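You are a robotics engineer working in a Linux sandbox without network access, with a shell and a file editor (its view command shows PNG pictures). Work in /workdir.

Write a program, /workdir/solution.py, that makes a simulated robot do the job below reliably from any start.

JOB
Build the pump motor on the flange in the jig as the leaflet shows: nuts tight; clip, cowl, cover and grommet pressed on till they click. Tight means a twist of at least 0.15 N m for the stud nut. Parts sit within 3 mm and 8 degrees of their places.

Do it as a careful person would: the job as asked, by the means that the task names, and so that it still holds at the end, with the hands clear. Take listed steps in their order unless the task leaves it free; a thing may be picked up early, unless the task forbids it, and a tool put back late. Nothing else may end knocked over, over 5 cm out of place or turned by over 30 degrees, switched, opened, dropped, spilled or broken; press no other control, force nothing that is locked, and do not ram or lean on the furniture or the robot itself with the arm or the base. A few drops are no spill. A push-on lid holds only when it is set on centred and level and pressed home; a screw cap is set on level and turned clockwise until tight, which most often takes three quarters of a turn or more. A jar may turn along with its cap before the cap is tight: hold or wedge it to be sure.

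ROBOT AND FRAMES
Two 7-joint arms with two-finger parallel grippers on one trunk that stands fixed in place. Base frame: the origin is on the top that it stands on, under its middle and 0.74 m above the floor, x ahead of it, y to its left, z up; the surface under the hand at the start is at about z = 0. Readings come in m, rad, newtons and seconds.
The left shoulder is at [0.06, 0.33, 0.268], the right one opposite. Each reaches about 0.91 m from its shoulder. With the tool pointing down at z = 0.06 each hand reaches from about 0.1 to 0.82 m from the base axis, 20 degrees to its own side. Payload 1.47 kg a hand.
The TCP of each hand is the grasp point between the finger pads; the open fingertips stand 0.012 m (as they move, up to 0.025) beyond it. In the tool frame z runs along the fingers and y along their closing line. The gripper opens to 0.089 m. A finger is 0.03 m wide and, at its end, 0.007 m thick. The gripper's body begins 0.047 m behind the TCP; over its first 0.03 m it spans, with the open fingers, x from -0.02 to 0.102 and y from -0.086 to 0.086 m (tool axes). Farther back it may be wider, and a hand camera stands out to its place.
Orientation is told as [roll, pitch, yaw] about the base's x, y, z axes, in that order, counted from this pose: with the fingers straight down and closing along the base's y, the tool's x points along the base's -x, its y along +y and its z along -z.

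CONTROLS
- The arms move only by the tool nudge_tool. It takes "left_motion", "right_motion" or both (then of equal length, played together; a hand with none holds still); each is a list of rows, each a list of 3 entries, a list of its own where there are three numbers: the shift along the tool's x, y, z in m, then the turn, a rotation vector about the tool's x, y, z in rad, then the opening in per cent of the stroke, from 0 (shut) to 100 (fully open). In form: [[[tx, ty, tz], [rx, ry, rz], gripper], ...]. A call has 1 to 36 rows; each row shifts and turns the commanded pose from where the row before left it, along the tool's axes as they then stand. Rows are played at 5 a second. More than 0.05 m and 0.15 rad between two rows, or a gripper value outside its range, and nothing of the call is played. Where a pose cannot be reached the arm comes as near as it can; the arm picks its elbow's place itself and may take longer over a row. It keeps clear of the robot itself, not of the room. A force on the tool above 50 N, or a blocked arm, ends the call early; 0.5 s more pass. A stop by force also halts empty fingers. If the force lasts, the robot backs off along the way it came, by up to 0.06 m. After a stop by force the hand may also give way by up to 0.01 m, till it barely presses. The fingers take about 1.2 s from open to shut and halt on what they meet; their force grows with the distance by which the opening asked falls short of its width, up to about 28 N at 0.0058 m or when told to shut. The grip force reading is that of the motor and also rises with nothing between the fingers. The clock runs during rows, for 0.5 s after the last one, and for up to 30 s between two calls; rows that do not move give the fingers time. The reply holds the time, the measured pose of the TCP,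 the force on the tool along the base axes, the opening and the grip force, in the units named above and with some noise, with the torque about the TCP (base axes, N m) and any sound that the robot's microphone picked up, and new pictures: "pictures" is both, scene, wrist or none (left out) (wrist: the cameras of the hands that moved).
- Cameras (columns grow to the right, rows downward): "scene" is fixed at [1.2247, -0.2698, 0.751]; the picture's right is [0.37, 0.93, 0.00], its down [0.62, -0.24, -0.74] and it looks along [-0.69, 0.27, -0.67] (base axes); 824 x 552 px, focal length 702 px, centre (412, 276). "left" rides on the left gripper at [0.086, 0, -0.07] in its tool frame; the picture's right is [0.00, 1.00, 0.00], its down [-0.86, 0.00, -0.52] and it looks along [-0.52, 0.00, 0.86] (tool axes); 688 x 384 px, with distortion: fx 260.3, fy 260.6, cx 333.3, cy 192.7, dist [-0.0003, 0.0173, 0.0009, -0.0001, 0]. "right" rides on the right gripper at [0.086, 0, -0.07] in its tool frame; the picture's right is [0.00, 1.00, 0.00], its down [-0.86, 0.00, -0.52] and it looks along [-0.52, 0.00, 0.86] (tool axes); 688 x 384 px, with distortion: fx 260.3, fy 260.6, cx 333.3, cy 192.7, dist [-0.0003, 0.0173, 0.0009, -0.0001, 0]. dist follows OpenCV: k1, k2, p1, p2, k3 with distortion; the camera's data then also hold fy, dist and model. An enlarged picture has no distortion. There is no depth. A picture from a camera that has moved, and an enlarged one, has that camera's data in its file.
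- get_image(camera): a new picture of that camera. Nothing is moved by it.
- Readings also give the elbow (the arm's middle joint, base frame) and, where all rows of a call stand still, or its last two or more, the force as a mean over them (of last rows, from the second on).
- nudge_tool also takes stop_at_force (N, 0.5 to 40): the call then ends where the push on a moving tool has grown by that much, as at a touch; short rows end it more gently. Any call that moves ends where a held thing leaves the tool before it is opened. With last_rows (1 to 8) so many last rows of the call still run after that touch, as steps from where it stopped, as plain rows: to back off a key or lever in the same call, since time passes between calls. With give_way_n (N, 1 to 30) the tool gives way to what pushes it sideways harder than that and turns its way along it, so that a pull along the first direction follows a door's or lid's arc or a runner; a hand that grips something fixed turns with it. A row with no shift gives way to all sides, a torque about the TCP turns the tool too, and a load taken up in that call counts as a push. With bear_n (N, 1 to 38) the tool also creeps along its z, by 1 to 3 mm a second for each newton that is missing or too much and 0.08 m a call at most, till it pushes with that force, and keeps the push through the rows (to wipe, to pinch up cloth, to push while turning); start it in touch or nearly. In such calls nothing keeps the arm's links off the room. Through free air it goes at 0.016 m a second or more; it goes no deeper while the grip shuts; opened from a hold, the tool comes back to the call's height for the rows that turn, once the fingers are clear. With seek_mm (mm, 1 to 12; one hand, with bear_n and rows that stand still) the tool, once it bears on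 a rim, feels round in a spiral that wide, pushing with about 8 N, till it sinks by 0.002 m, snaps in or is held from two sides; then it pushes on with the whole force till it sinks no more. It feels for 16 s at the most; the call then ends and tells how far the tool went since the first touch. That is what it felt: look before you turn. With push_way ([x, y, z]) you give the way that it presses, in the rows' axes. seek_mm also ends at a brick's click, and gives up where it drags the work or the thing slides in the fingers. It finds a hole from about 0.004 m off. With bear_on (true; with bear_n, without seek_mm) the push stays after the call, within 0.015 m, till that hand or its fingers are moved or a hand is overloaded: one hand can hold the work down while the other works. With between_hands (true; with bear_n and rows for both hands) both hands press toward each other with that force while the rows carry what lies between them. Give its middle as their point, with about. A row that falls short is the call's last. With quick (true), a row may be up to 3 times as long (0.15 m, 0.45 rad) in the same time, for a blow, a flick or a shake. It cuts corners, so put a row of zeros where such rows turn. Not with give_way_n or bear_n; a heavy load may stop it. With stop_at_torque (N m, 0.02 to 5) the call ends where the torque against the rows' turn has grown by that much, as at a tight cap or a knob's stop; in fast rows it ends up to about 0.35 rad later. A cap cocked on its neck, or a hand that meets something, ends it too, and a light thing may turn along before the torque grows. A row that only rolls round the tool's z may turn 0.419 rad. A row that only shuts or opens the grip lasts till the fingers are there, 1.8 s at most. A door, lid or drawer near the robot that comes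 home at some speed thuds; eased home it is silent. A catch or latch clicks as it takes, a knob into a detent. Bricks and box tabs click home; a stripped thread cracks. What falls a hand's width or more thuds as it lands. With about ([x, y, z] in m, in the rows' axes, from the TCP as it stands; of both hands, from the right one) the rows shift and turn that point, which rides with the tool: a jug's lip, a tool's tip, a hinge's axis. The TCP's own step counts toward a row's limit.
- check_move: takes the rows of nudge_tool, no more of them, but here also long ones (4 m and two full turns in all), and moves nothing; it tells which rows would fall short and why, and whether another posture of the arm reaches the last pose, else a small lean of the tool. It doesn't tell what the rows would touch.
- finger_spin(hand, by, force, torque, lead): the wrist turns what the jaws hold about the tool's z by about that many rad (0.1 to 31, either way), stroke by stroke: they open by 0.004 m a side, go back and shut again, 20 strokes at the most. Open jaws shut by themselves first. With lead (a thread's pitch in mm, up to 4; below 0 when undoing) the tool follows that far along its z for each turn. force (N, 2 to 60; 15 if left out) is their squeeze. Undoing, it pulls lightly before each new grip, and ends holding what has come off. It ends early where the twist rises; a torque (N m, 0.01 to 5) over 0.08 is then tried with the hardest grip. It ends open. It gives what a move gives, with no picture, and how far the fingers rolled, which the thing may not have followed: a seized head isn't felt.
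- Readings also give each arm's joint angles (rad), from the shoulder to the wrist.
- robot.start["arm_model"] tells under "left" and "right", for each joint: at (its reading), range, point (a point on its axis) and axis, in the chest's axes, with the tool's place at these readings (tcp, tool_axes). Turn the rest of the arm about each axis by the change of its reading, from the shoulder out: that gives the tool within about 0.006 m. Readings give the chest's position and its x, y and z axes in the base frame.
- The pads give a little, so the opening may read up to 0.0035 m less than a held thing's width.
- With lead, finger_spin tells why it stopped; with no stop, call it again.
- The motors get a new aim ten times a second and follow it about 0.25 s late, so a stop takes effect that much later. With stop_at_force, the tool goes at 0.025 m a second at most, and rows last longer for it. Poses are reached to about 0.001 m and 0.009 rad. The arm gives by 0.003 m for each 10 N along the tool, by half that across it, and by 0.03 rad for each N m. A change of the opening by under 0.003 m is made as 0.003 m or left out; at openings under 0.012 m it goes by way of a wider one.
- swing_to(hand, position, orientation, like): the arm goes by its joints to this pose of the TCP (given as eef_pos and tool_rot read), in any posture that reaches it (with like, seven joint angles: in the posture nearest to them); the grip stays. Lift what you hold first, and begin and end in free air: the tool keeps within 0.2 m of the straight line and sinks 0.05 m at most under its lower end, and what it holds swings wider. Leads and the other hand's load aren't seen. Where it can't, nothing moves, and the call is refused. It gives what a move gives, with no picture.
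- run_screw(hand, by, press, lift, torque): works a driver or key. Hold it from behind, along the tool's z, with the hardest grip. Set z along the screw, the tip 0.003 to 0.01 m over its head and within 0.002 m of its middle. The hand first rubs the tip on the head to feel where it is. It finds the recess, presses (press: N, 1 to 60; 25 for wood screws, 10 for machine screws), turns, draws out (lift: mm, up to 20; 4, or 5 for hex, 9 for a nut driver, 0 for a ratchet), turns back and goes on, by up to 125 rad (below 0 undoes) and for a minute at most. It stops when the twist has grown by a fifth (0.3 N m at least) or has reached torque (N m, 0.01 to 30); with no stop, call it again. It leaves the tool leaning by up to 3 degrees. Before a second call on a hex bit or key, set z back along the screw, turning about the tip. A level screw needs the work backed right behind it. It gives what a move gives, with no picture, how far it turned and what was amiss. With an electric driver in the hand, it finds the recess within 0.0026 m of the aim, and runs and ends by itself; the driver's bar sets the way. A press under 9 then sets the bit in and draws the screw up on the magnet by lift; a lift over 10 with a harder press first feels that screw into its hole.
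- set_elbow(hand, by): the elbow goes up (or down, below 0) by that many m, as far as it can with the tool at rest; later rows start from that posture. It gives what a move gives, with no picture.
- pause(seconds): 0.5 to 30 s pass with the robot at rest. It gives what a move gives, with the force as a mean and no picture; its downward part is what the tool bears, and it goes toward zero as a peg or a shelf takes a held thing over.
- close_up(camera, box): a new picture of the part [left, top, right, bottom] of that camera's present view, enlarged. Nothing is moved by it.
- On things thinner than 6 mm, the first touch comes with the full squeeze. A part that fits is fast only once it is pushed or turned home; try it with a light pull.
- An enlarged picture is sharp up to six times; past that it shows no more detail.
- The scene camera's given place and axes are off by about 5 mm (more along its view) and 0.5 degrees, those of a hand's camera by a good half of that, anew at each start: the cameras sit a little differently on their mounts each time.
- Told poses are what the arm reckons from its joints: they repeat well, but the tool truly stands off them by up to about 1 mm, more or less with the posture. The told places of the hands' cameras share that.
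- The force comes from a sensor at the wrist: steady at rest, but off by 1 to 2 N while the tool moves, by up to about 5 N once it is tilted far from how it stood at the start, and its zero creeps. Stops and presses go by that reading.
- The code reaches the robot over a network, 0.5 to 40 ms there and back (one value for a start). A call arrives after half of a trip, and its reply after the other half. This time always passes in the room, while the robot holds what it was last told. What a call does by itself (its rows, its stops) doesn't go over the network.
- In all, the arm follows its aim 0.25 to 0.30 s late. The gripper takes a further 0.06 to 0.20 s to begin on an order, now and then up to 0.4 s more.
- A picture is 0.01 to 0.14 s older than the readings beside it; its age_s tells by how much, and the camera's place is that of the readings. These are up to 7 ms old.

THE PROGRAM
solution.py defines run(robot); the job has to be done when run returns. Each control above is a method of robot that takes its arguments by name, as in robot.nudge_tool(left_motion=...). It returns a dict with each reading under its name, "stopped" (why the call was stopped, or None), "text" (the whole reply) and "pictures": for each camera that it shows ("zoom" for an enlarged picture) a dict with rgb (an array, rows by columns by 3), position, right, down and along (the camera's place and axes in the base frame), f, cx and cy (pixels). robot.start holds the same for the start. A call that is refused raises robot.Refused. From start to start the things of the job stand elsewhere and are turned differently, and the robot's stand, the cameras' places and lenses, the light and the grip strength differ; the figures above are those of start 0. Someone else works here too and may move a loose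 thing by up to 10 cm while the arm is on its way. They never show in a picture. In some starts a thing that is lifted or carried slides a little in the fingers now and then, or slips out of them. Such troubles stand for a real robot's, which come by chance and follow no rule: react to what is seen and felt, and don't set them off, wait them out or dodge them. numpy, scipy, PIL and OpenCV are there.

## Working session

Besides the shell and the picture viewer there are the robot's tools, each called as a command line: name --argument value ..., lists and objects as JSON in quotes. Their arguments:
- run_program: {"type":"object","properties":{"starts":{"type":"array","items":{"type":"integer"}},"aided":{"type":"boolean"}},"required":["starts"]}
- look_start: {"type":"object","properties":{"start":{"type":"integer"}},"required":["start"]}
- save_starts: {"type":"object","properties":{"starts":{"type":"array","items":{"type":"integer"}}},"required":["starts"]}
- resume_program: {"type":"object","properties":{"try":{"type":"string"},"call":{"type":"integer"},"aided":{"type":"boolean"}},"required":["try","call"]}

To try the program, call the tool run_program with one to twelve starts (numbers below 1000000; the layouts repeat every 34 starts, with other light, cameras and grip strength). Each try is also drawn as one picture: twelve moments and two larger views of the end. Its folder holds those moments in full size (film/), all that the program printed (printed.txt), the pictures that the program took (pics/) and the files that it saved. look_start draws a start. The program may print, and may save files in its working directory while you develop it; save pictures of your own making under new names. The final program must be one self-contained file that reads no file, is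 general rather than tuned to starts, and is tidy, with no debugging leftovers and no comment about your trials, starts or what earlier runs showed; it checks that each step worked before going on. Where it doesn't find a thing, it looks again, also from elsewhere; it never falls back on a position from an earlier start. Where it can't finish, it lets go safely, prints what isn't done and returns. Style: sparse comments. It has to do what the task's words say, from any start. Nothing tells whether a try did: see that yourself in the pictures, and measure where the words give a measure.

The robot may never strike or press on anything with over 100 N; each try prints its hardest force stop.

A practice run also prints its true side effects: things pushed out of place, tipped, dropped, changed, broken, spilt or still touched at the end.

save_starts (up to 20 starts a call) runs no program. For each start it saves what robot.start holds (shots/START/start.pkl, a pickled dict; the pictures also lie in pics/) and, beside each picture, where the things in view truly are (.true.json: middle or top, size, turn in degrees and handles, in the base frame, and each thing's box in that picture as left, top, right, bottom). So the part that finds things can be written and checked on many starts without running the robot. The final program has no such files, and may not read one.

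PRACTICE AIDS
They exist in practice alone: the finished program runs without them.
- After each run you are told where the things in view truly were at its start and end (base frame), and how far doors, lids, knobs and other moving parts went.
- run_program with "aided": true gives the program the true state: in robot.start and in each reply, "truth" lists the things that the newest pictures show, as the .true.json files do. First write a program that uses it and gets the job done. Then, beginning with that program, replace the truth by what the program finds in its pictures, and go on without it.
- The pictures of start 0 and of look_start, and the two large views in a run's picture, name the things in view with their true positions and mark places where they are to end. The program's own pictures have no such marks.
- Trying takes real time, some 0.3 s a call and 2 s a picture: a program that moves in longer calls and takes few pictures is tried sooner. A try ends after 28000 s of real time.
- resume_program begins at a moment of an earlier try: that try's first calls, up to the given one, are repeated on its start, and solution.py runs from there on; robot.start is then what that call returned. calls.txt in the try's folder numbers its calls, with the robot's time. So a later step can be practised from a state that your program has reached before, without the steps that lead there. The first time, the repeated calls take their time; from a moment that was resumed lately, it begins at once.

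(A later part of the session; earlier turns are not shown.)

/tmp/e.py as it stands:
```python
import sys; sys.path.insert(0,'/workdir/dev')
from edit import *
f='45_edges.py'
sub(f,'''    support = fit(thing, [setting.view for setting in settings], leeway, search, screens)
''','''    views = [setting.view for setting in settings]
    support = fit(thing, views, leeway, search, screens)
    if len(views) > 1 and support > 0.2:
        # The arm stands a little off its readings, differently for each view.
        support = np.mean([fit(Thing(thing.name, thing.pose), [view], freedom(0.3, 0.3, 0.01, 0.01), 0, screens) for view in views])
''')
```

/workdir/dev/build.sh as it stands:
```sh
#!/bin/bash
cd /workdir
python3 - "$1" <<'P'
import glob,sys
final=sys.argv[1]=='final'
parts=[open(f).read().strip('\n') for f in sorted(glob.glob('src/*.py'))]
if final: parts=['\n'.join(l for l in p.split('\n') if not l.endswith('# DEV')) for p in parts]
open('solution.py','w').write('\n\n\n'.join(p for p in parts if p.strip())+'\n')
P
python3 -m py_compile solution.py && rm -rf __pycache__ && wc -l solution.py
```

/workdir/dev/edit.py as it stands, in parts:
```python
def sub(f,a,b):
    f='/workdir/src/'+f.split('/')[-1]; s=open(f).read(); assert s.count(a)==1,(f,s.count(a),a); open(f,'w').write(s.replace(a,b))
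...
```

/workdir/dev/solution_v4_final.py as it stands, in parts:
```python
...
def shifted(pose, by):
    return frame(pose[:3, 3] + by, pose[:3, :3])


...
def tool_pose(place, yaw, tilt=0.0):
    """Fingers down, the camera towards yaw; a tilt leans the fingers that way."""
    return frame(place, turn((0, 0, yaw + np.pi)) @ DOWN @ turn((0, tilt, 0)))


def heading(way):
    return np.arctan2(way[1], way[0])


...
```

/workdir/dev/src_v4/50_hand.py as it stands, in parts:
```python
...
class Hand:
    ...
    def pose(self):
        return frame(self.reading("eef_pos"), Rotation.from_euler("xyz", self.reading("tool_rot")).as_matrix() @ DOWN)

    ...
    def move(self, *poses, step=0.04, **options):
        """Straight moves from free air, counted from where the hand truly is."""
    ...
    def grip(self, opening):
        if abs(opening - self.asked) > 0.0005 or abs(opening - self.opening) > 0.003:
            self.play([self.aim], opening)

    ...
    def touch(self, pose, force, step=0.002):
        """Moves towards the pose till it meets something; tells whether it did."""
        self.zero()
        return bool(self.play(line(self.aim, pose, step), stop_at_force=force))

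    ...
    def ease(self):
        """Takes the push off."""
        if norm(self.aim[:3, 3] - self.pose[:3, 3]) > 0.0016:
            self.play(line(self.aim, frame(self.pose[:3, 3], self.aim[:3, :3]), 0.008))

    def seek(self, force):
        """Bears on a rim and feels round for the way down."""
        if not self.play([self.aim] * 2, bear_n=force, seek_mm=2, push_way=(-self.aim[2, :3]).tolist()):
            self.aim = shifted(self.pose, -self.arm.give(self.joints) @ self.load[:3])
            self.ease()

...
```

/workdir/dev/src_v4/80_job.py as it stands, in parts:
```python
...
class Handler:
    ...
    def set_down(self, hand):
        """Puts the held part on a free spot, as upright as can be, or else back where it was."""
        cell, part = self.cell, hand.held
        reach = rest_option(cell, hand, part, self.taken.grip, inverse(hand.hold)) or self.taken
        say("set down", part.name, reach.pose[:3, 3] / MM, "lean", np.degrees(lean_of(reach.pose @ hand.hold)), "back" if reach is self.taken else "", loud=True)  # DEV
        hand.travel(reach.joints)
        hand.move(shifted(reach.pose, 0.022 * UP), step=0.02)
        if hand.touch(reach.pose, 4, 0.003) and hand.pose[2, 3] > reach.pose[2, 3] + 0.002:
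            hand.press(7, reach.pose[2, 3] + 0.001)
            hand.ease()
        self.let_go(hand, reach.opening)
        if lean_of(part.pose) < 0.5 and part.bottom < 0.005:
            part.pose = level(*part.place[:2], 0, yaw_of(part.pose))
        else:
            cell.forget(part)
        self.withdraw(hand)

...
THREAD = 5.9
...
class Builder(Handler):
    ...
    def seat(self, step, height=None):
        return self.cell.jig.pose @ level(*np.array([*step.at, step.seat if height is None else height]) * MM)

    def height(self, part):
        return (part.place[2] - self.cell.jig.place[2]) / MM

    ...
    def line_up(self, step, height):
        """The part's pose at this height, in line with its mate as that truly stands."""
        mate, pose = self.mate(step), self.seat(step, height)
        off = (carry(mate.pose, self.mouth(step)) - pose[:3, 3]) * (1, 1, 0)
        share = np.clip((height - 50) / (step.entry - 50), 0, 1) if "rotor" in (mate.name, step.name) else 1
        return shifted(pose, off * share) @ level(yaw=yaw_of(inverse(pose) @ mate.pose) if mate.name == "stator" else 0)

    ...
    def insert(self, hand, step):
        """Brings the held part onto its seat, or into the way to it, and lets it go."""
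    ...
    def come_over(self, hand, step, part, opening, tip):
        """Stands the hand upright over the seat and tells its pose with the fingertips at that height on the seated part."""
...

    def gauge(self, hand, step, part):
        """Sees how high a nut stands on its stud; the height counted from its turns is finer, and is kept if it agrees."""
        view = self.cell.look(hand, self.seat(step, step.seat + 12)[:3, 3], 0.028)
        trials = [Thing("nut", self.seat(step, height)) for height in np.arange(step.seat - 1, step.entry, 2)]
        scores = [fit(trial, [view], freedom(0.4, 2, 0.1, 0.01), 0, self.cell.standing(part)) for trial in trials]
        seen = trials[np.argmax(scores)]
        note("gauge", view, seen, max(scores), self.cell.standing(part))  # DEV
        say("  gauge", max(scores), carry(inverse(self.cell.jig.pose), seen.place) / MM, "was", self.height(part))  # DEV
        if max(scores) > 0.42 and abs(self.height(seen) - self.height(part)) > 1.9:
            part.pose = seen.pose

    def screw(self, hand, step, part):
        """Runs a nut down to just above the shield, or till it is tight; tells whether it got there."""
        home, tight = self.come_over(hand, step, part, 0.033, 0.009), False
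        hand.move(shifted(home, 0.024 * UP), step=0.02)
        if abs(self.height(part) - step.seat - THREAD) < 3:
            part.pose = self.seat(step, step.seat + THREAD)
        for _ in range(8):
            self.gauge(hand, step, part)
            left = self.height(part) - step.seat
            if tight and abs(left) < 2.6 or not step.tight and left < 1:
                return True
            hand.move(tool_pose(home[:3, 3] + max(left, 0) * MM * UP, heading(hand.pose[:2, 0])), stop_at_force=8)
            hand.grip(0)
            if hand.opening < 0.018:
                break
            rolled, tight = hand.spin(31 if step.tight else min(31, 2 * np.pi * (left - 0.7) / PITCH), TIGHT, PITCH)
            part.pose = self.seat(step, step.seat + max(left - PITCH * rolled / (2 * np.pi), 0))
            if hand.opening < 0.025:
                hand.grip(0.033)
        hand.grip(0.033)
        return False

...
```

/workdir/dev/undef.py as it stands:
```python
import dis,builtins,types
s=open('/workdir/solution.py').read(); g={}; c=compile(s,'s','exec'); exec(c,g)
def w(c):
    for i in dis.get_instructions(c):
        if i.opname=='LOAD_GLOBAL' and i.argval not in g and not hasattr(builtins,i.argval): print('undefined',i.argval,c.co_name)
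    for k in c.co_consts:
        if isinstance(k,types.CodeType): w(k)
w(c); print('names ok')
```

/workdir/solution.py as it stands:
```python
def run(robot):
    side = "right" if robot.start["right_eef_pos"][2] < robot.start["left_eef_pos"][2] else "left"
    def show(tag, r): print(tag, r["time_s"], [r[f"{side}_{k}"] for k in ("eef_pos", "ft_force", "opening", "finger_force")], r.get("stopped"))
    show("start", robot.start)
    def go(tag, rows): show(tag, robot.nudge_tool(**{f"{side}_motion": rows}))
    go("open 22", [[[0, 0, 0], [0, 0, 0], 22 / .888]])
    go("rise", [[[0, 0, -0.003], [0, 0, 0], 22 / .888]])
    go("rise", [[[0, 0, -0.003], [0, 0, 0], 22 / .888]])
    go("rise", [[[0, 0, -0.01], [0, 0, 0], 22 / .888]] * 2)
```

```bash
cd /workdir && python3 - <<'P'
import sys; sys.path.insert(0,'dev')
from edit import sub
sub('50_hand.py','''    def seek(self, force):''','''    def unwedge(self):
        """Opens fingertips that have got caught between a part and its shaft."""
        for _ in range(3):
            if self.opening < self.asked - 0.0015:
                self.grip(self.asked + 0.01)

    def seek(self, force):''')
sub('80_job.py','''        hand.ease()
        part.pose = self.line_up(step, step.seat)
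''','''        hand.ease()
        hand.unwedge()
        part.pose = self.line_up(step, step.seat)
''')
sub('80_job.py','''    def gauge(self, hand, step, part):
        """Sees how high a nut stands on its stud; the height counted from its turns is finer, and is kept if it agrees."""
''','''    def straddle(self, hand, step, part):
        """Stands the open fingers over a nut and tells the place of the tool that would hold it on its seat."""
        home = self.come_over(hand, step, part, 0.033, 0.009)
        hand.move(shifted(home, 0.024 * UP), step=0.02)
        return home[:3, 3]

    def gauge(self, hand, step, part):
        """Checks the height counted from a nut's turns in a picture and, where that disagrees, by touch."""
''')
sub('80_job.py','''            part.pose = seen.pose

    def screw(self, hand, step, part):
        """Runs a nut down to just above the shield, or till it is tight; tells whether it got there."""
        home, tight = self.come_over(hand, step, part, 0.033, 0.009), False
        hand.move(shifted(home, 0.024 * UP), step=0.02)
''','''            top = self.come_over(hand, step, part, 0.0125, part.shape.height)
            hand.move(shifted(top, 0.02 * UP), step=0.02)
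            hand.touch(shifted(top, -0.004 * UP), 4)
            felt = step.seat + (hand.pose[2, 3] - top[2, 3]) / MM
            say("  felt nut", felt, "counted", self.height(part), "seen", self.height(seen), loud=True)  # DEV
            if abs(felt - self.height(part)) > 1.2:
                part.pose = self.seat(step, felt)
            self.straddle(hand, step, part)

    def screw(self, hand, step, part):
        """Runs a nut down to just above the shield, or till it is tight; tells whether it got there."""
        home, left, tight = self.straddle(hand, step, part), np.inf, False
''')
sub('80_job.py','''            left = self.height(part) - step.seat
            if tight and abs(left) < 2.6 or not step.tight and left < 1:
                return True
            hand.move(tool_pose(home[:3, 3] + max(left, 0) * MM * UP, heading(hand.pose[:2, 0])), stop_at_force=8)
''','''            before, left = left, self.height(part) - step.seat
            if tight and abs(left) < 2.6 or not step.tight and left < 1:
                return True
            if left > max(before - 0.5, THREAD - 1):
                break
            hand.move(tool_pose(home + max(left, 0) * MM * UP, heading(hand.pose[:2, 0])), stop_at_force=8)
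''')
P
sed -n '/def straddle/,/working through/p' src/80_job.py; sed -n '/def sight/,/def line_up/p' src/80_job.py; grep STATE runs/050_start1{02,13}/log.txt | head -30; cat dev/x.sh
```

```text
    def straddle(self, hand, step, part):
        """Stands the open fingers over a nut and tells the place of the tool that would hold it on its seat."""
        home = self.come_over(hand, step, part, 0.033, 0.009)
        hand.move(shifted(home, 0.024 * UP), step=0.02)
        return home[:3, 3]

    def gauge(self, hand, step, part):
        """Checks the height counted from a nut's turns in a picture and, where that disagrees, by touch."""
        view = self.cell.look(hand, self.seat(step, step.seat + 12)[:3, 3], 0.028)
        trials = [Thing("nut", self.seat(step, height)) for height in np.arange(step.seat - 1, step.entry, 2)]
        scores = [fit(trial, [view], freedom(0.4, 2, 0.1, 0.01), 0, self.cell.standing(part)) for trial in trials]
        seen = trials[np.argmax(scores)]
        note("gauge", view, seen, max(scores), self.cell.standing(part))  # DEV
        say("  gauge", max(scores), carry(inverse(self.cell.jig.pose), seen.place) / MM, "was", self.height(part))  # DEV
        if max(scores) > 0.42 and abs(self.height(seen) - self.height(part)) > 1.9:
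            top = self.come_over(hand, step, part, 0.0125, part.shape.height)
            hand.move(shifted(top, 0.02 * UP), step=0.02)
            hand.touch(shifted(top, -0.004 * UP), 4)
            felt = step.seat + (hand.pose[2, 3] - top[2, 3]) / MM
            say("  felt nut", felt, "counted", self.height(part), "seen", self.height(seen), loud=True)  # DEV
            if abs(felt - self.height(part)) > 1.2:
                part.pose = self.seat(step, felt)
            self.straddle(hand, step, part)

    def screw(self, hand, step, part):
        """Runs a nut down to just above the shield, or till it is tight; tells whether it got there."""
        home, left, tight = self.straddle(hand, step, part), np.inf, False
        if abs(self.height(part) - step.seat - THREAD) < 3:
            part.pose = self.seat(step, step.seat + THREAD)
        for _ in range(8):
            self.gauge(hand, step, part)
            before, left = left, self.height(part) - step.seat
            if tight and abs(left) < 2.6 or not step.tight and left < 1:
                return True
            if left > max(before - 0.5, THREAD - 1):
                break
            hand.move(tool_pose(home + max(left, 0) * MM * UP, heading(hand.pose[:2, 0])), stop_at_force=8)
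            hand.grip(0)
            if hand.opening < 0.018:
                break
            rolled, tight = hand.spin(31 if step.tight else min(31, 2 * np.pi * (left - 0.7) / PITCH), TIGHT, PITCH)
            part.pose = self.seat(step, step.seat + max(left - PITCH * rolled / (2 * np.pi), 0))
            if hand.opening < 0.025:
                hand.grip(0.033)
        hand.grip(0.033)
        return False

    # ------------------------------------------------------------ working through the leaflet
    def sight(self, hand, step):
        """Measures the work and the held part from the posture in which they are to meet."""
        cell, mate, mouth = self.cell, self.mate(step), self.mouth(step)
        view, jig = cell.look(hand, cell.jig.place + 0.06 * UP, 0.075), Thing("jig", cell.jig.pose)
        support = fit(jig, [view], freedom(1, 0.7, 0.01, 0.3), 0.002, [*cell.standing(cell.jig), hand.held])
        note("jig", view, jig, support, [*cell.standing(cell.jig), hand.held])  # DEV
        say("  jig", support, (jig.place - cell.jig.place) / MM, np.degrees(wrap(yaw_of(jig.pose) - yaw_of(cell.jig.pose))))  # DEV
        if support > 0.5:
            change = jig.pose @ inverse(cell.jig.pose)
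            for thing in [cell.jig, *cell.built]:
                thing.pose = change @ thing.pose
        if mate is not cell.jig:
            trial, screens, slim = Thing(mate.name, mate.pose), [*cell.standing(mate), hand.held], mate.name == "rotor"
            view = cell.look(hand, carry(mate.pose, mouth - 0.007 * UP), 0.02 if slim else 0.04)
            if (shown_edges(view, trial, screens)[0][:, 2] > mouth[2] - 0.002).sum() > 14:
                support = fit(trial, [view], freedom(0.4, 0.2, 1 if slim else 0.05, 0.8), 0.003, screens)
                mate.pose = trial.pose if support > 0.45 else mate.pose
                note("mate", view, trial, support, screens)  # DEV
                say("  mate", mate.name, support, carry(inverse(cell.jig.pose) @ mate.pose, [(0, 0, 0), mouth]).ravel() / MM, np.degrees(yaw_of(inverse(cell.jig.pose) @ mate.pose)))  # DEV
        self.regard(hand)

    def line_up(self, step, height):
runs/050_start102/log.txt:[67 123s] STATE 0 call 67 t 50.5
runs/050_start102/log.txt:[100 155s] STATE 1 call 100 t 89.0
runs/050_start102/log.txt:[129 197s] STATE 2 call 129 t 131.4
runs/050_start102/log.txt:[162 241s] STATE 3 call 162 t 176.0
runs/050_start102/log.txt:[210 303s] STATE 4 call 210 t 221.1
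runs/050_start102/log.txt:[243 349s] STATE 5 call 243 t 257.7
runs/050_start102/log.txt:[275 395s] STATE 6 call 275 t 301.1
runs/050_start102/log.txt:[315 627s] STATE 7 call 315 t 457.2
runs/050_start102/log.txt:[360 996s] STATE 8 call 360 t 670.8
runs/050_start102/log.txt:[370 1066s] STATE 9 call 370 t 714.0
runs/050_start102/log.txt:[416 1366s] STATE 10 call 416 t 909.0
runs/050_start102/log.txt:[463 1447s] STATE 11 call 463 t 959.3
runs/050_start102/log.txt:[496 1498s] STATE 12 call 496 t 996.4
runs/050_start102/log.txt:[529 1541s] STATE 13 call 529 t 1029.5
runs/050_start102/log.txt:[583 1617s] STATE 14 call 583 t 1099.3
runs/050_start102/log.txt:[626 1691s] STATE 15 call 626 t 1148.9
runs/050_start102/log.txt:[661 1735s] STATE 16 call 661 t 1189.3
runs/050_start102/log.txt:[920 2453s] STATE 17 call 920 t 1630.8
runs/050_start113/log.txt:[69 119s] STATE 0 call 69 t 47.0
runs/050_start113/log.txt:[115 186s] STATE 1 call 115 t 114.4
runs/050_start113/log.txt:[176 265s] STATE 2 call 176 t 176.9
runs/050_start113/log.txt:[211 312s] STATE 3 call 211 t 225.6
runs/050_start113/log.txt:[299 441s] STATE 4 call 299 t 342.6
runs/050_start113/log.txt:[333 483s] STATE 5 call 333 t 383.0
runs/050_start113/log.txt:[365 533s] STATE 6 call 365 t 424.5
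runs/050_start113/log.txt:[404 764s] STATE 7 call 404 t 582.6
runs/050_start113/log.txt:[451 1106s] STATE 8 call 451 t 780.4
runs/050_start113/log.txt:[461 1170s] STATE 9 call 461 t 815.6
runs/050_start113/log.txt:[505 1488s] STATE 10 call 505 t 1002.2
runs/050_start113/log.txt:[562 1596s] STATE 11 call 562 t 1054.9
#!/bin/bash
# x.sh run state experiment.py : builds solution.py with the experiment's run()
cd /workdir; dev/build.sh >/dev/null; cp runs/$( [[ $1 == *_* ]] && echo ${1/_/_start} || echo "$1*" )/state$2.pkl dev/resume.pkl
[ -n "$3" ] && cat $3 >> solution.py
python3 -m py_compile solution.py && rm -rf __pycache__
```

```bash
cd /workdir && echo "STEPS = STEPS[:7]" > /tmp/e.py && dev/x.sh 050_102 06 /tmp/e.py && sed -i 's/if max(scores) > 0.42 and abs(self.height(seen) - self.height(part)) > 1.9:/if True:/' solution.py && grep -c "if True:" solution.py
```

```text
1
```

resume_program --try "050_start102" --call 275 --aided true

```text
start 102: the program ran to its end; ended at 497 s after 71 calls; force stops 0; side effects: none; picture: runs/054_start102/film.png
truly, at the start (base frame, m): motor bearing middle [0.359, -0.078, 0.004], turned -148.0 degrees; motor stator middle [0.253, 0.115, 0.03], turned -31.0 degrees; motor rotor middle [0.146, 0.09, 0.066], turned -96.0 degrees; motor bearing middle [0.522, 0.209, 0.004], turned -64.0 degrees; bearing spacer middle [0.336, -0.001, 0.004], turned -15.0 degrees; rear shield middle [0.694, 0.171, 0.01], turned -84.0 degrees; dust seal middle [0.11, 0.195, 0.004], turned 180.0 degrees; motor fan middle [0.379, 0.106, 0.006], turned -89.0 degrees; motor capacitor middle [0.305, 0.215, 0.019], turned -92.0 degrees; connector block middle [0.423, 0.181, 0.018], turned 176.0 degrees; stud nut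 middle [0.15, -0.04, 0.007], turned 141.0 degrees; stud nut middle [0.529, -0.107, 0.007], turned -50.0 degrees; stud nut middle [0.594, 0.002, 0.007], turned 165.0 degrees; fan clip middle [0.625, -0.103, 0.006], turned 134.0 degrees; motor cowl middle [0.864, 0.029, 0.023], turned -162.0 degrees; box cover middle [0.833, 0.232, 0.013], turned 105.0 degrees
truly, at the end (base frame, m): motor bearing middle [0.5, 0.051, 0.1], turned -146.0 degrees; motor stator middle [0.5, 0.031, 0.072], turned 0.0 degrees; motor rotor middle [0.5, 0.051, 0.078], turned -170.0 degrees; motor bearing middle [0.5, 0.051, 0.046], turned -123.0 degrees; bearing spacer middle [0.5, 0.051, 0.108], turned 30.0 degrees; rear shield middle [0.5, 0.063, 0.106], turned 0.0 degrees; dust seal middle [0.11, 0.195, 0.004], turned 180.0 degrees; motor fan middle [0.379, 0.106, 0.006], turned -89.0 degrees; motor capacitor middle [0.305, 0.215, 0.019], turned -92.0 degrees; connector block middle [0.423, 0.181, 0.018], turned 176.0 degrees; stud nut middle [0.15, -0.04, 0.007], turned 141.0 degrees; stud nut middle [0.529, -0.107, 0.007], turned -50.0 degrees; stud nut middle [0.546, 0.05, 0.115], turned 109.0 degrees; fan clip middle [0.625, -0.103, 0.006], turned 134.0 degrees; motor cowl middle [0.864, 0.029, 0.023], turned -162.0 degrees; box cover middle [0.833, 0.232, 0.013], turned 105.0 degrees
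[315 286s]   felt nut 113.93 counted 113.9 seen 114.35
[328 391s]   felt nut 110.53 counted 110.76 seen 109.47
[341 495s]   felt nut 108.53 counted 108.7 seen 108.7
The pump motor is built.
[346 500s] END 496.8
```

```bash
cd /workdir && dev/build.sh final && python3 dev/undef.py; grep -n -E "DEV|open\(|pickle|/workdir|truth" solution.py; grep -n -E "^\s*#" solution.py | grep -v -- "-----"; grep -n "print(" solution.py; sed -n 1,25p solution.py; diff dev/solution_v4_final.py solution.py; tail -16 solution.py
```

```text
2442 solution.py
names ok
544:# Mean and spread of log(R/G), log(B/G) and log(G), each counted from the bench's.
769:# What stands out in a thing of several colours: these colours, at this height, over this radius.
938:        # The arm stands a little off its readings, differently for each view.
1702:# For parts that lie anyhow; the height is that at which the pads meet them.
1855:            # A part left lying should offer its top to the next grip.
2077:    # Tightened alone, the first nut would lever the shield up.
2273:        # A part that stuck on its way may have slid up in the fingers.
2401:                print(f"Setback at the {step.label}: {trouble}.")
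2437:        print("The pump motor is built.")
2440:        print(f"Stopped: {trouble}. Not done: {', '.join(left)}.")
"""Builds the pump motor on the flange in the jig.

The parts are found by colour and measured by laying their edges on enlarged pictures. Each is measured again in the
fingers, eased in by feel and then pressed or screwed home; depth, click and twist tell whether it is. A part that
has been moved or has fallen is looked for, stood up if need be, and taken anew.
"""
import re
from contextlib import contextmanager, suppress
from dataclasses import dataclass, replace
from functools import cached_property, lru_cache
from itertools import product

import cv2
import numpy as np
from scipy.spatial.transform import Rotation

MM = 0.001
DOWN = np.diag([-1.0, 1.0, -1.0])
UP = np.array([0.0, 0.0, 1.0])
ALL_ROUND = np.arange(24) * np.pi / 12


# ---------------------------------------------------------------- geometry

def turn(vector):
1224a1225,1230
>     def unwedge(self):
>         """Opens fingertips that have got caught between a part and its shaft."""
>         for _ in range(3):
>             if self.opening < self.asked - 0.0015:
>                 self.grip(self.asked + 0.01)
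> 
2280a2287
>         hand.unwedge()
2285a2293,2298
>     def straddle(self, hand, step, part):
>         """Stands the open fingers over a nut and tells the place of the tool that would hold it on its seat."""
>         home = self.come_over(hand, step, part, 0.033, 0.009)
>         hand.move(shifted(home, 0.024 * UP), step=0.02)
>         return home[:3, 3]
> 
2287c2300
<         """Sees how high a nut stands on its stud; the height counted from its turns is finer, and is kept if it agrees."""
---
>         """Checks the height counted from a nut's turns in a picture and, where that disagrees, by touch."""
2293c2306,2312
<             part.pose = seen.pose
---
>             top = self.come_over(hand, step, part, 0.0125, part.shape.height)
>             hand.move(shifted(top, 0.02 * UP), step=0.02)
>             hand.touch(shifted(top, -0.004 * UP), 4)
>             felt = step.seat + (hand.pose[2, 3] - top[2, 3]) / MM
>             if abs(felt - self.height(part)) > 1.2:
>                 part.pose = self.seat(step, felt)
>             self.straddle(hand, step, part)
2297,2298c2316
<         home, tight = self.come_over(hand, step, part, 0.033, 0.009), False
<         hand.move(shifted(home, 0.024 * UP), step=0.02)
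---
>         home, left, tight = self.straddle(hand, step, part), np.inf, False
2303c2321
<             left = self.height(part) - step.seat
---
>             before, left = left, self.height(part) - step.seat
2306c2324,2326
<             hand.move(tool_pose(home[:3, 3] + max(left, 0) * MM * UP, heading(hand.pose[:2, 0])), stop_at_force=8)
---
>             if left > max(before - 0.5, THREAD - 1):
>                 break
>             hand.move(tool_pose(home + max(left, 0) * MM * UP, heading(hand.pose[:2, 0])), stop_at_force=8)
                hand.touch(shifted(hand.pose, -hand.held.bottom * UP), 4, 0.005)
                self.let_go(hand, hand.width + RELEASE)
            cell.park(hand, cell.jig.place)


def run(robot):
    builder = Builder(Cell(robot))
    try:
        builder.cell.get_to_know()
        builder.build()
        print("The pump motor is built.")
    except Exception as trouble:
        left = [step.label for step in STEPS if step not in builder.done] or ["pressing the catches home again"]
        print(f"Stopped: {trouble}. Not done: {', '.join(left)}.")
    if builder.cell.active:
        builder.leave()
```

```bash
cd /workdir && cat src/60_cell.py | grep -v "# DEV"
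```

```text
# ---------------------------------------------------------------- the bench and what is on it

SURE = 0.33


def tool_pose(place, yaw, tilt=0.0):
    """Fingers down, the camera towards yaw; a tilt leans the fingers that way."""
    return frame(place, turn((0, 0, yaw + np.pi)) @ DOWN @ turn((0, tilt, 0)))


def heading(way):
    return np.arctan2(way[1], way[0])


def in_sight(hand, poses, point, things):
    eyes = (np.array(poses) @ hand.camera)[:, :3, 3]
    sight = eyes[:, None] + (point - eyes)[:, None] * np.linspace(0.3, 0.95, 16)[:, None]
    return gap(np.concatenate([sight, 0 * sight[..., :1]], -1), things) > 0.003


class Cell:
    def __init__(self, robot):
        self.robot, self.readings, self.sounds = robot, robot.start, []
        self.scene, self.chance = Mount(robot.start["pictures"]["scene"]), np.random.default_rng(0)
        self.hands = [Hand(self, side) for side in ("left", "right")]
        self.mast, self.furniture, self.jig, self.active = mast(), [], None, None
        self.loose, self.built, self.lost, self.doubts = [], [], [], []

    def listen(self, reply):
        self.sounds += re.findall("snap|click|pop", " ".join(re.findall("heard:.*", reply["text"])))

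    def clicked(self, since):
        """Whether something has clicked since then, and nothing has come undone after it."""
        return len(self.sounds) > since and self.sounds[-1] != "pop"

    def standing(self, but=None):
        left_out = [but, None, *(hand.held for hand in self.hands)]
        return [thing for thing in [self.jig, *self.built, *self.loose] if thing not in left_out]

    def everything(self, but=None):
        return [*self.mast, *self.furniture, *self.standing(but)]

    @property
    def clutter(self):
        """The height of the tallest loose thing, seen or not: the hands travel above it."""
        used = [thing.name for thing in [self.jig, *self.built, *(hand.held for hand in self.hands)] if thing]
        return max(shape.height for name, shape in SHAPES.items() if used.count(name) < COUNTS[name])

    def forget(self, part):
        """Takes a part off the map, to be looked for where it last was."""
        self.loose.remove(part)
        self.lost.append(part)

    def forgive(self):
        """Allows the postures and grips that have failed to be tried again."""
        for hand in self.hands:
            hand.shunned, hand.failed = [], []

    def ready(self):
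        return sorted((hand for hand in self.hands if hand.calibrated), key=lambda hand: hand is not self.active)

    def look(self, hand=None, point=None, radius=None):
        """A picture by the hand's camera, or by the scene camera: all of it, or so far round a point."""
        camera, mount = (hand.side, hand.mount) if hand else ("scene", self.scene)
        whole = View(self.robot.start["pictures"][camera], mount)
        if hand:
            whole.told = hand.pose @ hand.camera
        centre, half = whole.size / 2, whole.size / 2
        if point is not None:
            way = unit(point - whole.eye) @ whole.pose[:3, :3]
            half = half * np.clip(radius * whole.scale(point) / max(way[2], 0.5) / half[1], 1 / 6, 1)
            centre = np.clip(whole.pixels(point), half, whole.size - half)
        reply = self.robot.close_up(camera=camera, box=[int(round(x)) for x in (*(centre - half), *(centre + half))])
        self.listen(reply)
        view = View(reply["pictures"]["zoom"], mount)
        view.screens = list(self.mast)
        view.balls = np.vstack([each.balls() for each in self.hands if each is not hand])
        if hand:
            view.screens.append(Thing("gripper", hand.pose, gripper_shape(hand.opening)))
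            view.balls = np.vstack([view.balls, hand.arm.bulk(hand.joints)[0, hand.arm.links < 2]])
        return view

    def look_at(self, hand, thing, margin=0.006):
        return self.look(hand, thing.middle, thing.size + margin)

    def on_bench(self, view, but=None):
        """The setting of a thing that stands free on the bench."""
        return Setting(view, view.robot | view.covered(self.standing(but), 1) | view.covered(self.furniture[:2], 4))

    # ------------------------------------------------------------ sharing the room

    def before_wall(self, points):
        return carry(inverse(self.furniture[2].pose), points)[..., 1] < 0

    def parking(self, hand, away_from):
        """Postures on the arm's own side that keep it far from the jig and from a place, the best first."""
        column = np.array([(*place[:2], z, 0.0) for place in (self.jig.place, away_from) for z in (0.15, 0.25, 0.35, 0.45)])
        side, foot = np.sign(hand.arm.shoulder[1]), hand.arm.shoulder * (1, 1, 0)
        poses = [tool_pose(foot + (reach * np.cos(a), reach * np.sin(a), 0.37), a + roll)
                 for a in side * np.arange(-0.3, 2.0, 0.15) for reach in (0.22, 0.27, 0.34) for roll in (1.57, -1.57)]
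        joints, good = hand.postures(poses)
        swivelled = [(a - swivel, 0, swivel, 1.7, 0, np.pi - 1.7, 1.57)
                     for a in side * np.sign(hand.arm.axes[0, 2]) * np.arange(-0.3, 1, 0.15) for swivel in (-1.5, -0.8, 0.8, 1.5)]
        joints = np.vstack([hand.joints, joints[good], swivelled])
        tools, arm, links = hand.arm.poses(joints), hand.arm.bulk(joints), hand.arm.links
        balls = np.concatenate([arm[:, links > 2], placed(rough_balls(STROKE), tools)], 1)
        merit = np.minimum(apart(balls, column), 0.3) + 3 * np.minimum(apart(arm[:, links == 2], column), 0.1)
        merit += 12 * np.minimum(hand.room(joints, STROKE), 0.025)
        merit -= 0.015 * np.abs(joints - hand.joints).max(1) + 0.02 * (np.arange(len(joints)) > 0)
        merit -= (side * tools[:, 1, 3] < 0.2) | (tools[:, 2, 3] < 0.3)
        return joints[np.argsort(-merit)[:6]]

    def park(self, hand, away_from):
        for joints in self.parking(hand, away_from):
            with suppress(Trouble):
                return hand.travel(joints)

    def activate(self, hand, place):
        """Gives this hand the room: the other is folded away."""
        self.park(hand.other, place)
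        self.active = hand

    @contextmanager
    def other_parked(self, hand, place):
        """For planning: takes the other arm as folded away."""
        hand.other.supposed = self.parking(hand.other, place)[0]
        try:
            yield
        finally:
            hand.other.supposed = None

    def visit(self, hand, poses, place):
        """Takes the open hand to each of the poses round a place that it can get to."""
        with self.other_parked(hand, place):
            joints, good = hand.postures(poses)
            joints = joints[good & (hand.room(joints, STROKE) > 0.012)]
        order = np.argsort(joints[:, 6])
        for goal in joints[order[::-1] if hand.joints[6] > 0 else order]:
            self.activate(hand, place)
            try:
                hand.travel(goal)
            except Trouble:
                continue
            if hand.opening < 0.07:
                hand.grip(STROKE)
            yield hand

    # ------------------------------------------------------------ getting to know the place

    def first_look(self):
        """Finds the jig roughly; where it does not show, the hands rise and turn to look about."""
        views = []
        for rise, roll in ((0, 0), (0.19, 0), (0, 2.1), (0, 2.1)):
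            for hand in self.hands if rise or roll else []:
                goal = hand.raised(hand.joints, rise)
                goal[6] = np.clip(wrap(goal[6] + roll), -2.9, 2.9)
                with suppress(Trouble):
                    hand.swing(goal)
            latest = [self.look(hand) for hand in (None, *self.hands)]
            views += latest
            found = [item for view in latest for item in spot(Setting(view, view.robot), "jig", np.array([0.45, 0, 0.5]))]
            score, jig = max(found, key=first, default=(0, None))
            if score > 0.62:
                self.jig = jig
                return views
        raise Trouble("the jig is not to be seen")

    def map_furniture(self, views):
        sheet = find_leaflet(views, self.jig)
        self.furniture = [*leaflet(sheet), find_wall(views, sheet)]

    def calibrate(self, hand, back):
        """Finds the jig and the camera's true seat from views on all sides."""
        outward = heading(self.jig.place - hand.arm.shoulder)
        poses = [tool_pose(self.jig.place, outward + roll) @ frame((x, y, z - back))
                 for roll, x, y, z in ((0.6, 0, 0.04, 0), (1.9, -0.02, -0.04, 0), (3.14, 0, 0, -0.055),
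                                       (-1.9, 0.02, 0.04, 0), (-0.6, 0, -0.04, 0))]
        close, wide = [], []
        for _ in self.visit(hand, poses, self.jig.place):
            close.append(self.look(hand, self.jig.place + 0.05 * UP, 0.08))
            wide.append(self.look(hand))
        if len(close) < 3:
            return wide
        hand.mount.learn_bench(np.vstack([view.rgb for view in wide]))
        jig, hand.mount.pose = Thing("jig", self.jig.pose), frame()
        if not hand.other.calibrated:
            jig = max((settle(Setting(view, view.robot), jig, 0.025) for view in wide), key=first)[1]
        for search in (0.008, 0.002):
            support = fit(jig, close, freedom(5, 0.05, 0.01, 3), search, mount_leeway=freedom(3, 3, 0.4, 0.4))
            if not hand.other.calibrated:
                turned = [Thing("jig", jig.pose @ level(yaw=i * np.pi / 2)) for i in range(4)]
                jig = max(turned, key=lambda trial: fit(trial, close, freedom(1, 0.05, 0.01, 0.5), 0))
        if support > 0.45:
            self.jig, hand.calibrated = jig, True
        return wide

    def get_to_know(self):
        views = self.first_look()
        self.map_furniture(views)
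        for back in (0.175, 0.21, 0.25):
            for hand in sorted(self.hands, key=lambda hand: -norm(hand.arm.shoulder - self.jig.place)):
                if not hand.calibrated:
                    views += self.calibrate(hand, back)
                    self.map_furniture(views)
        if not self.ready():
            raise Trouble("the jig cannot be measured")
        for hand in self.lookouts():
            self.scan(hand)
            if not self.missing():
                break

    # ------------------------------------------------------------ finding the parts

    def missing(self):
        known = [thing.name for thing in [self.jig, *self.built, *self.loose]]
        return [name for name in SHAPES if known.count(name) < COUNTS[name]]

    @property
    def area(self):
        return np.r_[self.jig.place[:2], 0.68]

    def lookouts(self, near=None):
        """Brings a camera to one place after another; None stands for the scene camera."""
        yield self.active
        rings = [(self.jig.place, radius) for radius in (0, 0.22, 0.38)]
        for place, radius in rings if near is None else [(near * (1, 1, 0), 0), *rings]:
            for hand in self.ready()[:2 if radius else 1]:
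                turns = ALL_ROUND[2::3 if radius else 6] + heading(place - hand.arm.shoulder)
                poses = [tool_pose(place + (radius * np.cos(a), radius * np.sin(a), 0.3 - radius / 5), a + np.pi * (radius < 0.3))
                         for a in turns]
                yield from self.visit(hand, poses, place)
                yield None

    def confirm(self, hand, thing, reach, sure=SURE):
        """Looks closely at a thing, corrects its pose and tells whether it is there."""
        view, others = self.look_at(hand, thing, reach + 0.004), self.standing(thing)
        if thing.stands:
            setting, leeway = self.on_bench(view, thing), freedom(5, 0.4, 0.01, 5)
        else:
            setting, leeway, sure = setting_for(view, thing.name, others), freedom(1.5, 0.4, 1, 1), 0.6 * sure
        trials = [(thing.pose, reach), (likeness(setting, thing, reach)[1], 0.003)]
        found = [rated([setting], Thing(thing.name, pose), leeway, search, others) for pose, search in trials]
        score, seen = best_rated([setting], found, leeway, others)
        if score > sure:
            thing.pose = seen.pose
        return score > sure

    def scan(self, hand):
        """Adds the missing things that this camera sees standing on the bench."""
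        setting = self.on_bench(self.look(hand))
        found = [item for name in self.missing() for item in spot(setting, name, self.area, COUNTS[name] + 3)]
        for score, thing in sorted(found, key=first, reverse=True):
            free = all(other.distance(thing.middle[None])[0] > 0.004 for other in self.standing())
            if score > 0.45 and free and self.before_wall(thing.place) and thing.name in self.missing():
                if self.confirm(hand, thing, 0.006):
                    self.loose.append(thing)

    def viewpoints(self, hand, point):
        """Up to three poses from which the hand sees the point well, from different sides."""
        poses = np.array([tool_pose(point, yaw, tilt) @ frame((0.015, 0, -back)) for yaw in ALL_ROUND[::2] + self.chance.random()
                          for tilt in (0, -0.25, 0.45, 0.85) for back in (0.09, 0.14, 0.2, 0.27)])
        with self.other_parked(hand, point):
            joints, good = hand.postures(poses)
            good[good] = hand.room(joints[good], STROKE) > 0.016
        ways = (poses @ hand.camera)[:, :3, 3] - point
        merit = in_sight(hand, poses, point, self.everything()) - 3 * norm(ways) - 0.05 * np.abs(joints - hand.joints).max(1)
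        spread, chosen = np.full(len(poses), 0.8), []
        while len(chosen) < 3 and (good & (spread > 0.2)).any():
            chosen.append(np.argmax(merit + spread - 9 * ~(good & (spread > 0.2))))
            spread = np.minimum(spread, norm(unit(ways) - unit(ways[chosen[-1]])))
        return poses[chosen]

    def examine(self, name, point, reach, hints=(), looks=2):
        """Looks at a place from several sides, and adds the part to the map if it lies there, in whichever way."""
        views = []
        for hand in self.ready():
            poses = self.viewpoints(hand, point)
            if len(poses) > 1 and len(views) < 2:
                views = [self.look(hand, point, SHAPES[name].size + reach) for _ in self.visit(hand, poses, point)]
        if len(views) < 2:
            return False
        score, part = identify(views, name, point, self.standing(), hints)
        if any(other.name == name and norm(other.middle - part.middle) < 0.007 for other in self.standing()):
            return False
        if score < SURE:
            return looks > 1 and score > 0.6 * SURE and self.examine(name, part.middle, 0.015, [part.pose], looks - 1)
        if name in EITHER_WAY_UP and part.pose[2, 2] < 0:
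            part = overturned(part)
        if lean_of(part.pose) < 0.08 and part.bottom < 0.0025:
            part.pose = level(*part.place[:2], 0, yaw_of(part.pose))
        self.loose.append(part)
        return True

    def hunt(self, name, near=None):
        """Looks for a part that has fallen or been moved, first near a point; tells whether it is found."""
        tried = []
        for count, hand in enumerate(self.lookouts(near)):
            view, things = self.look(hand), self.standing()
            setting = setting_for(view, name, things)
            setting.masked |= view.covered(self.furniture[:2], 4)
            points = patches(setting, name, self.area if near is None or count > 3 else np.r_[near[:2], 0.3], 6)
            found = [glimpse([setting], name, landing(view, point, name, things), 0.6 * SHAPES[name].size) for point in points]
            for score, thing in sorted(found, key=first, reverse=True)[:2]:
                fresh = sum(norm(thing.middle - point) < 0.025 for point in tried) < 1 + (score > 0.65)
                if score > 0.42 and fresh and self.before_wall(thing.middle) and thing.middle[0] > -0.05 and len(tried) < 12:
                    tried.append(thing.middle)
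                    if self.examine(name, thing.middle, 0.022):
                        return True
        return False
```

```bash
cd /workdir && cp solution.py dev/solution_v5_final.py; rm -rf dev/src_v5; cp -r src dev/src_v5; md5sum solution.py
```

```text
3a9f0b951bd523338f16068924df9c92  solution.py
```

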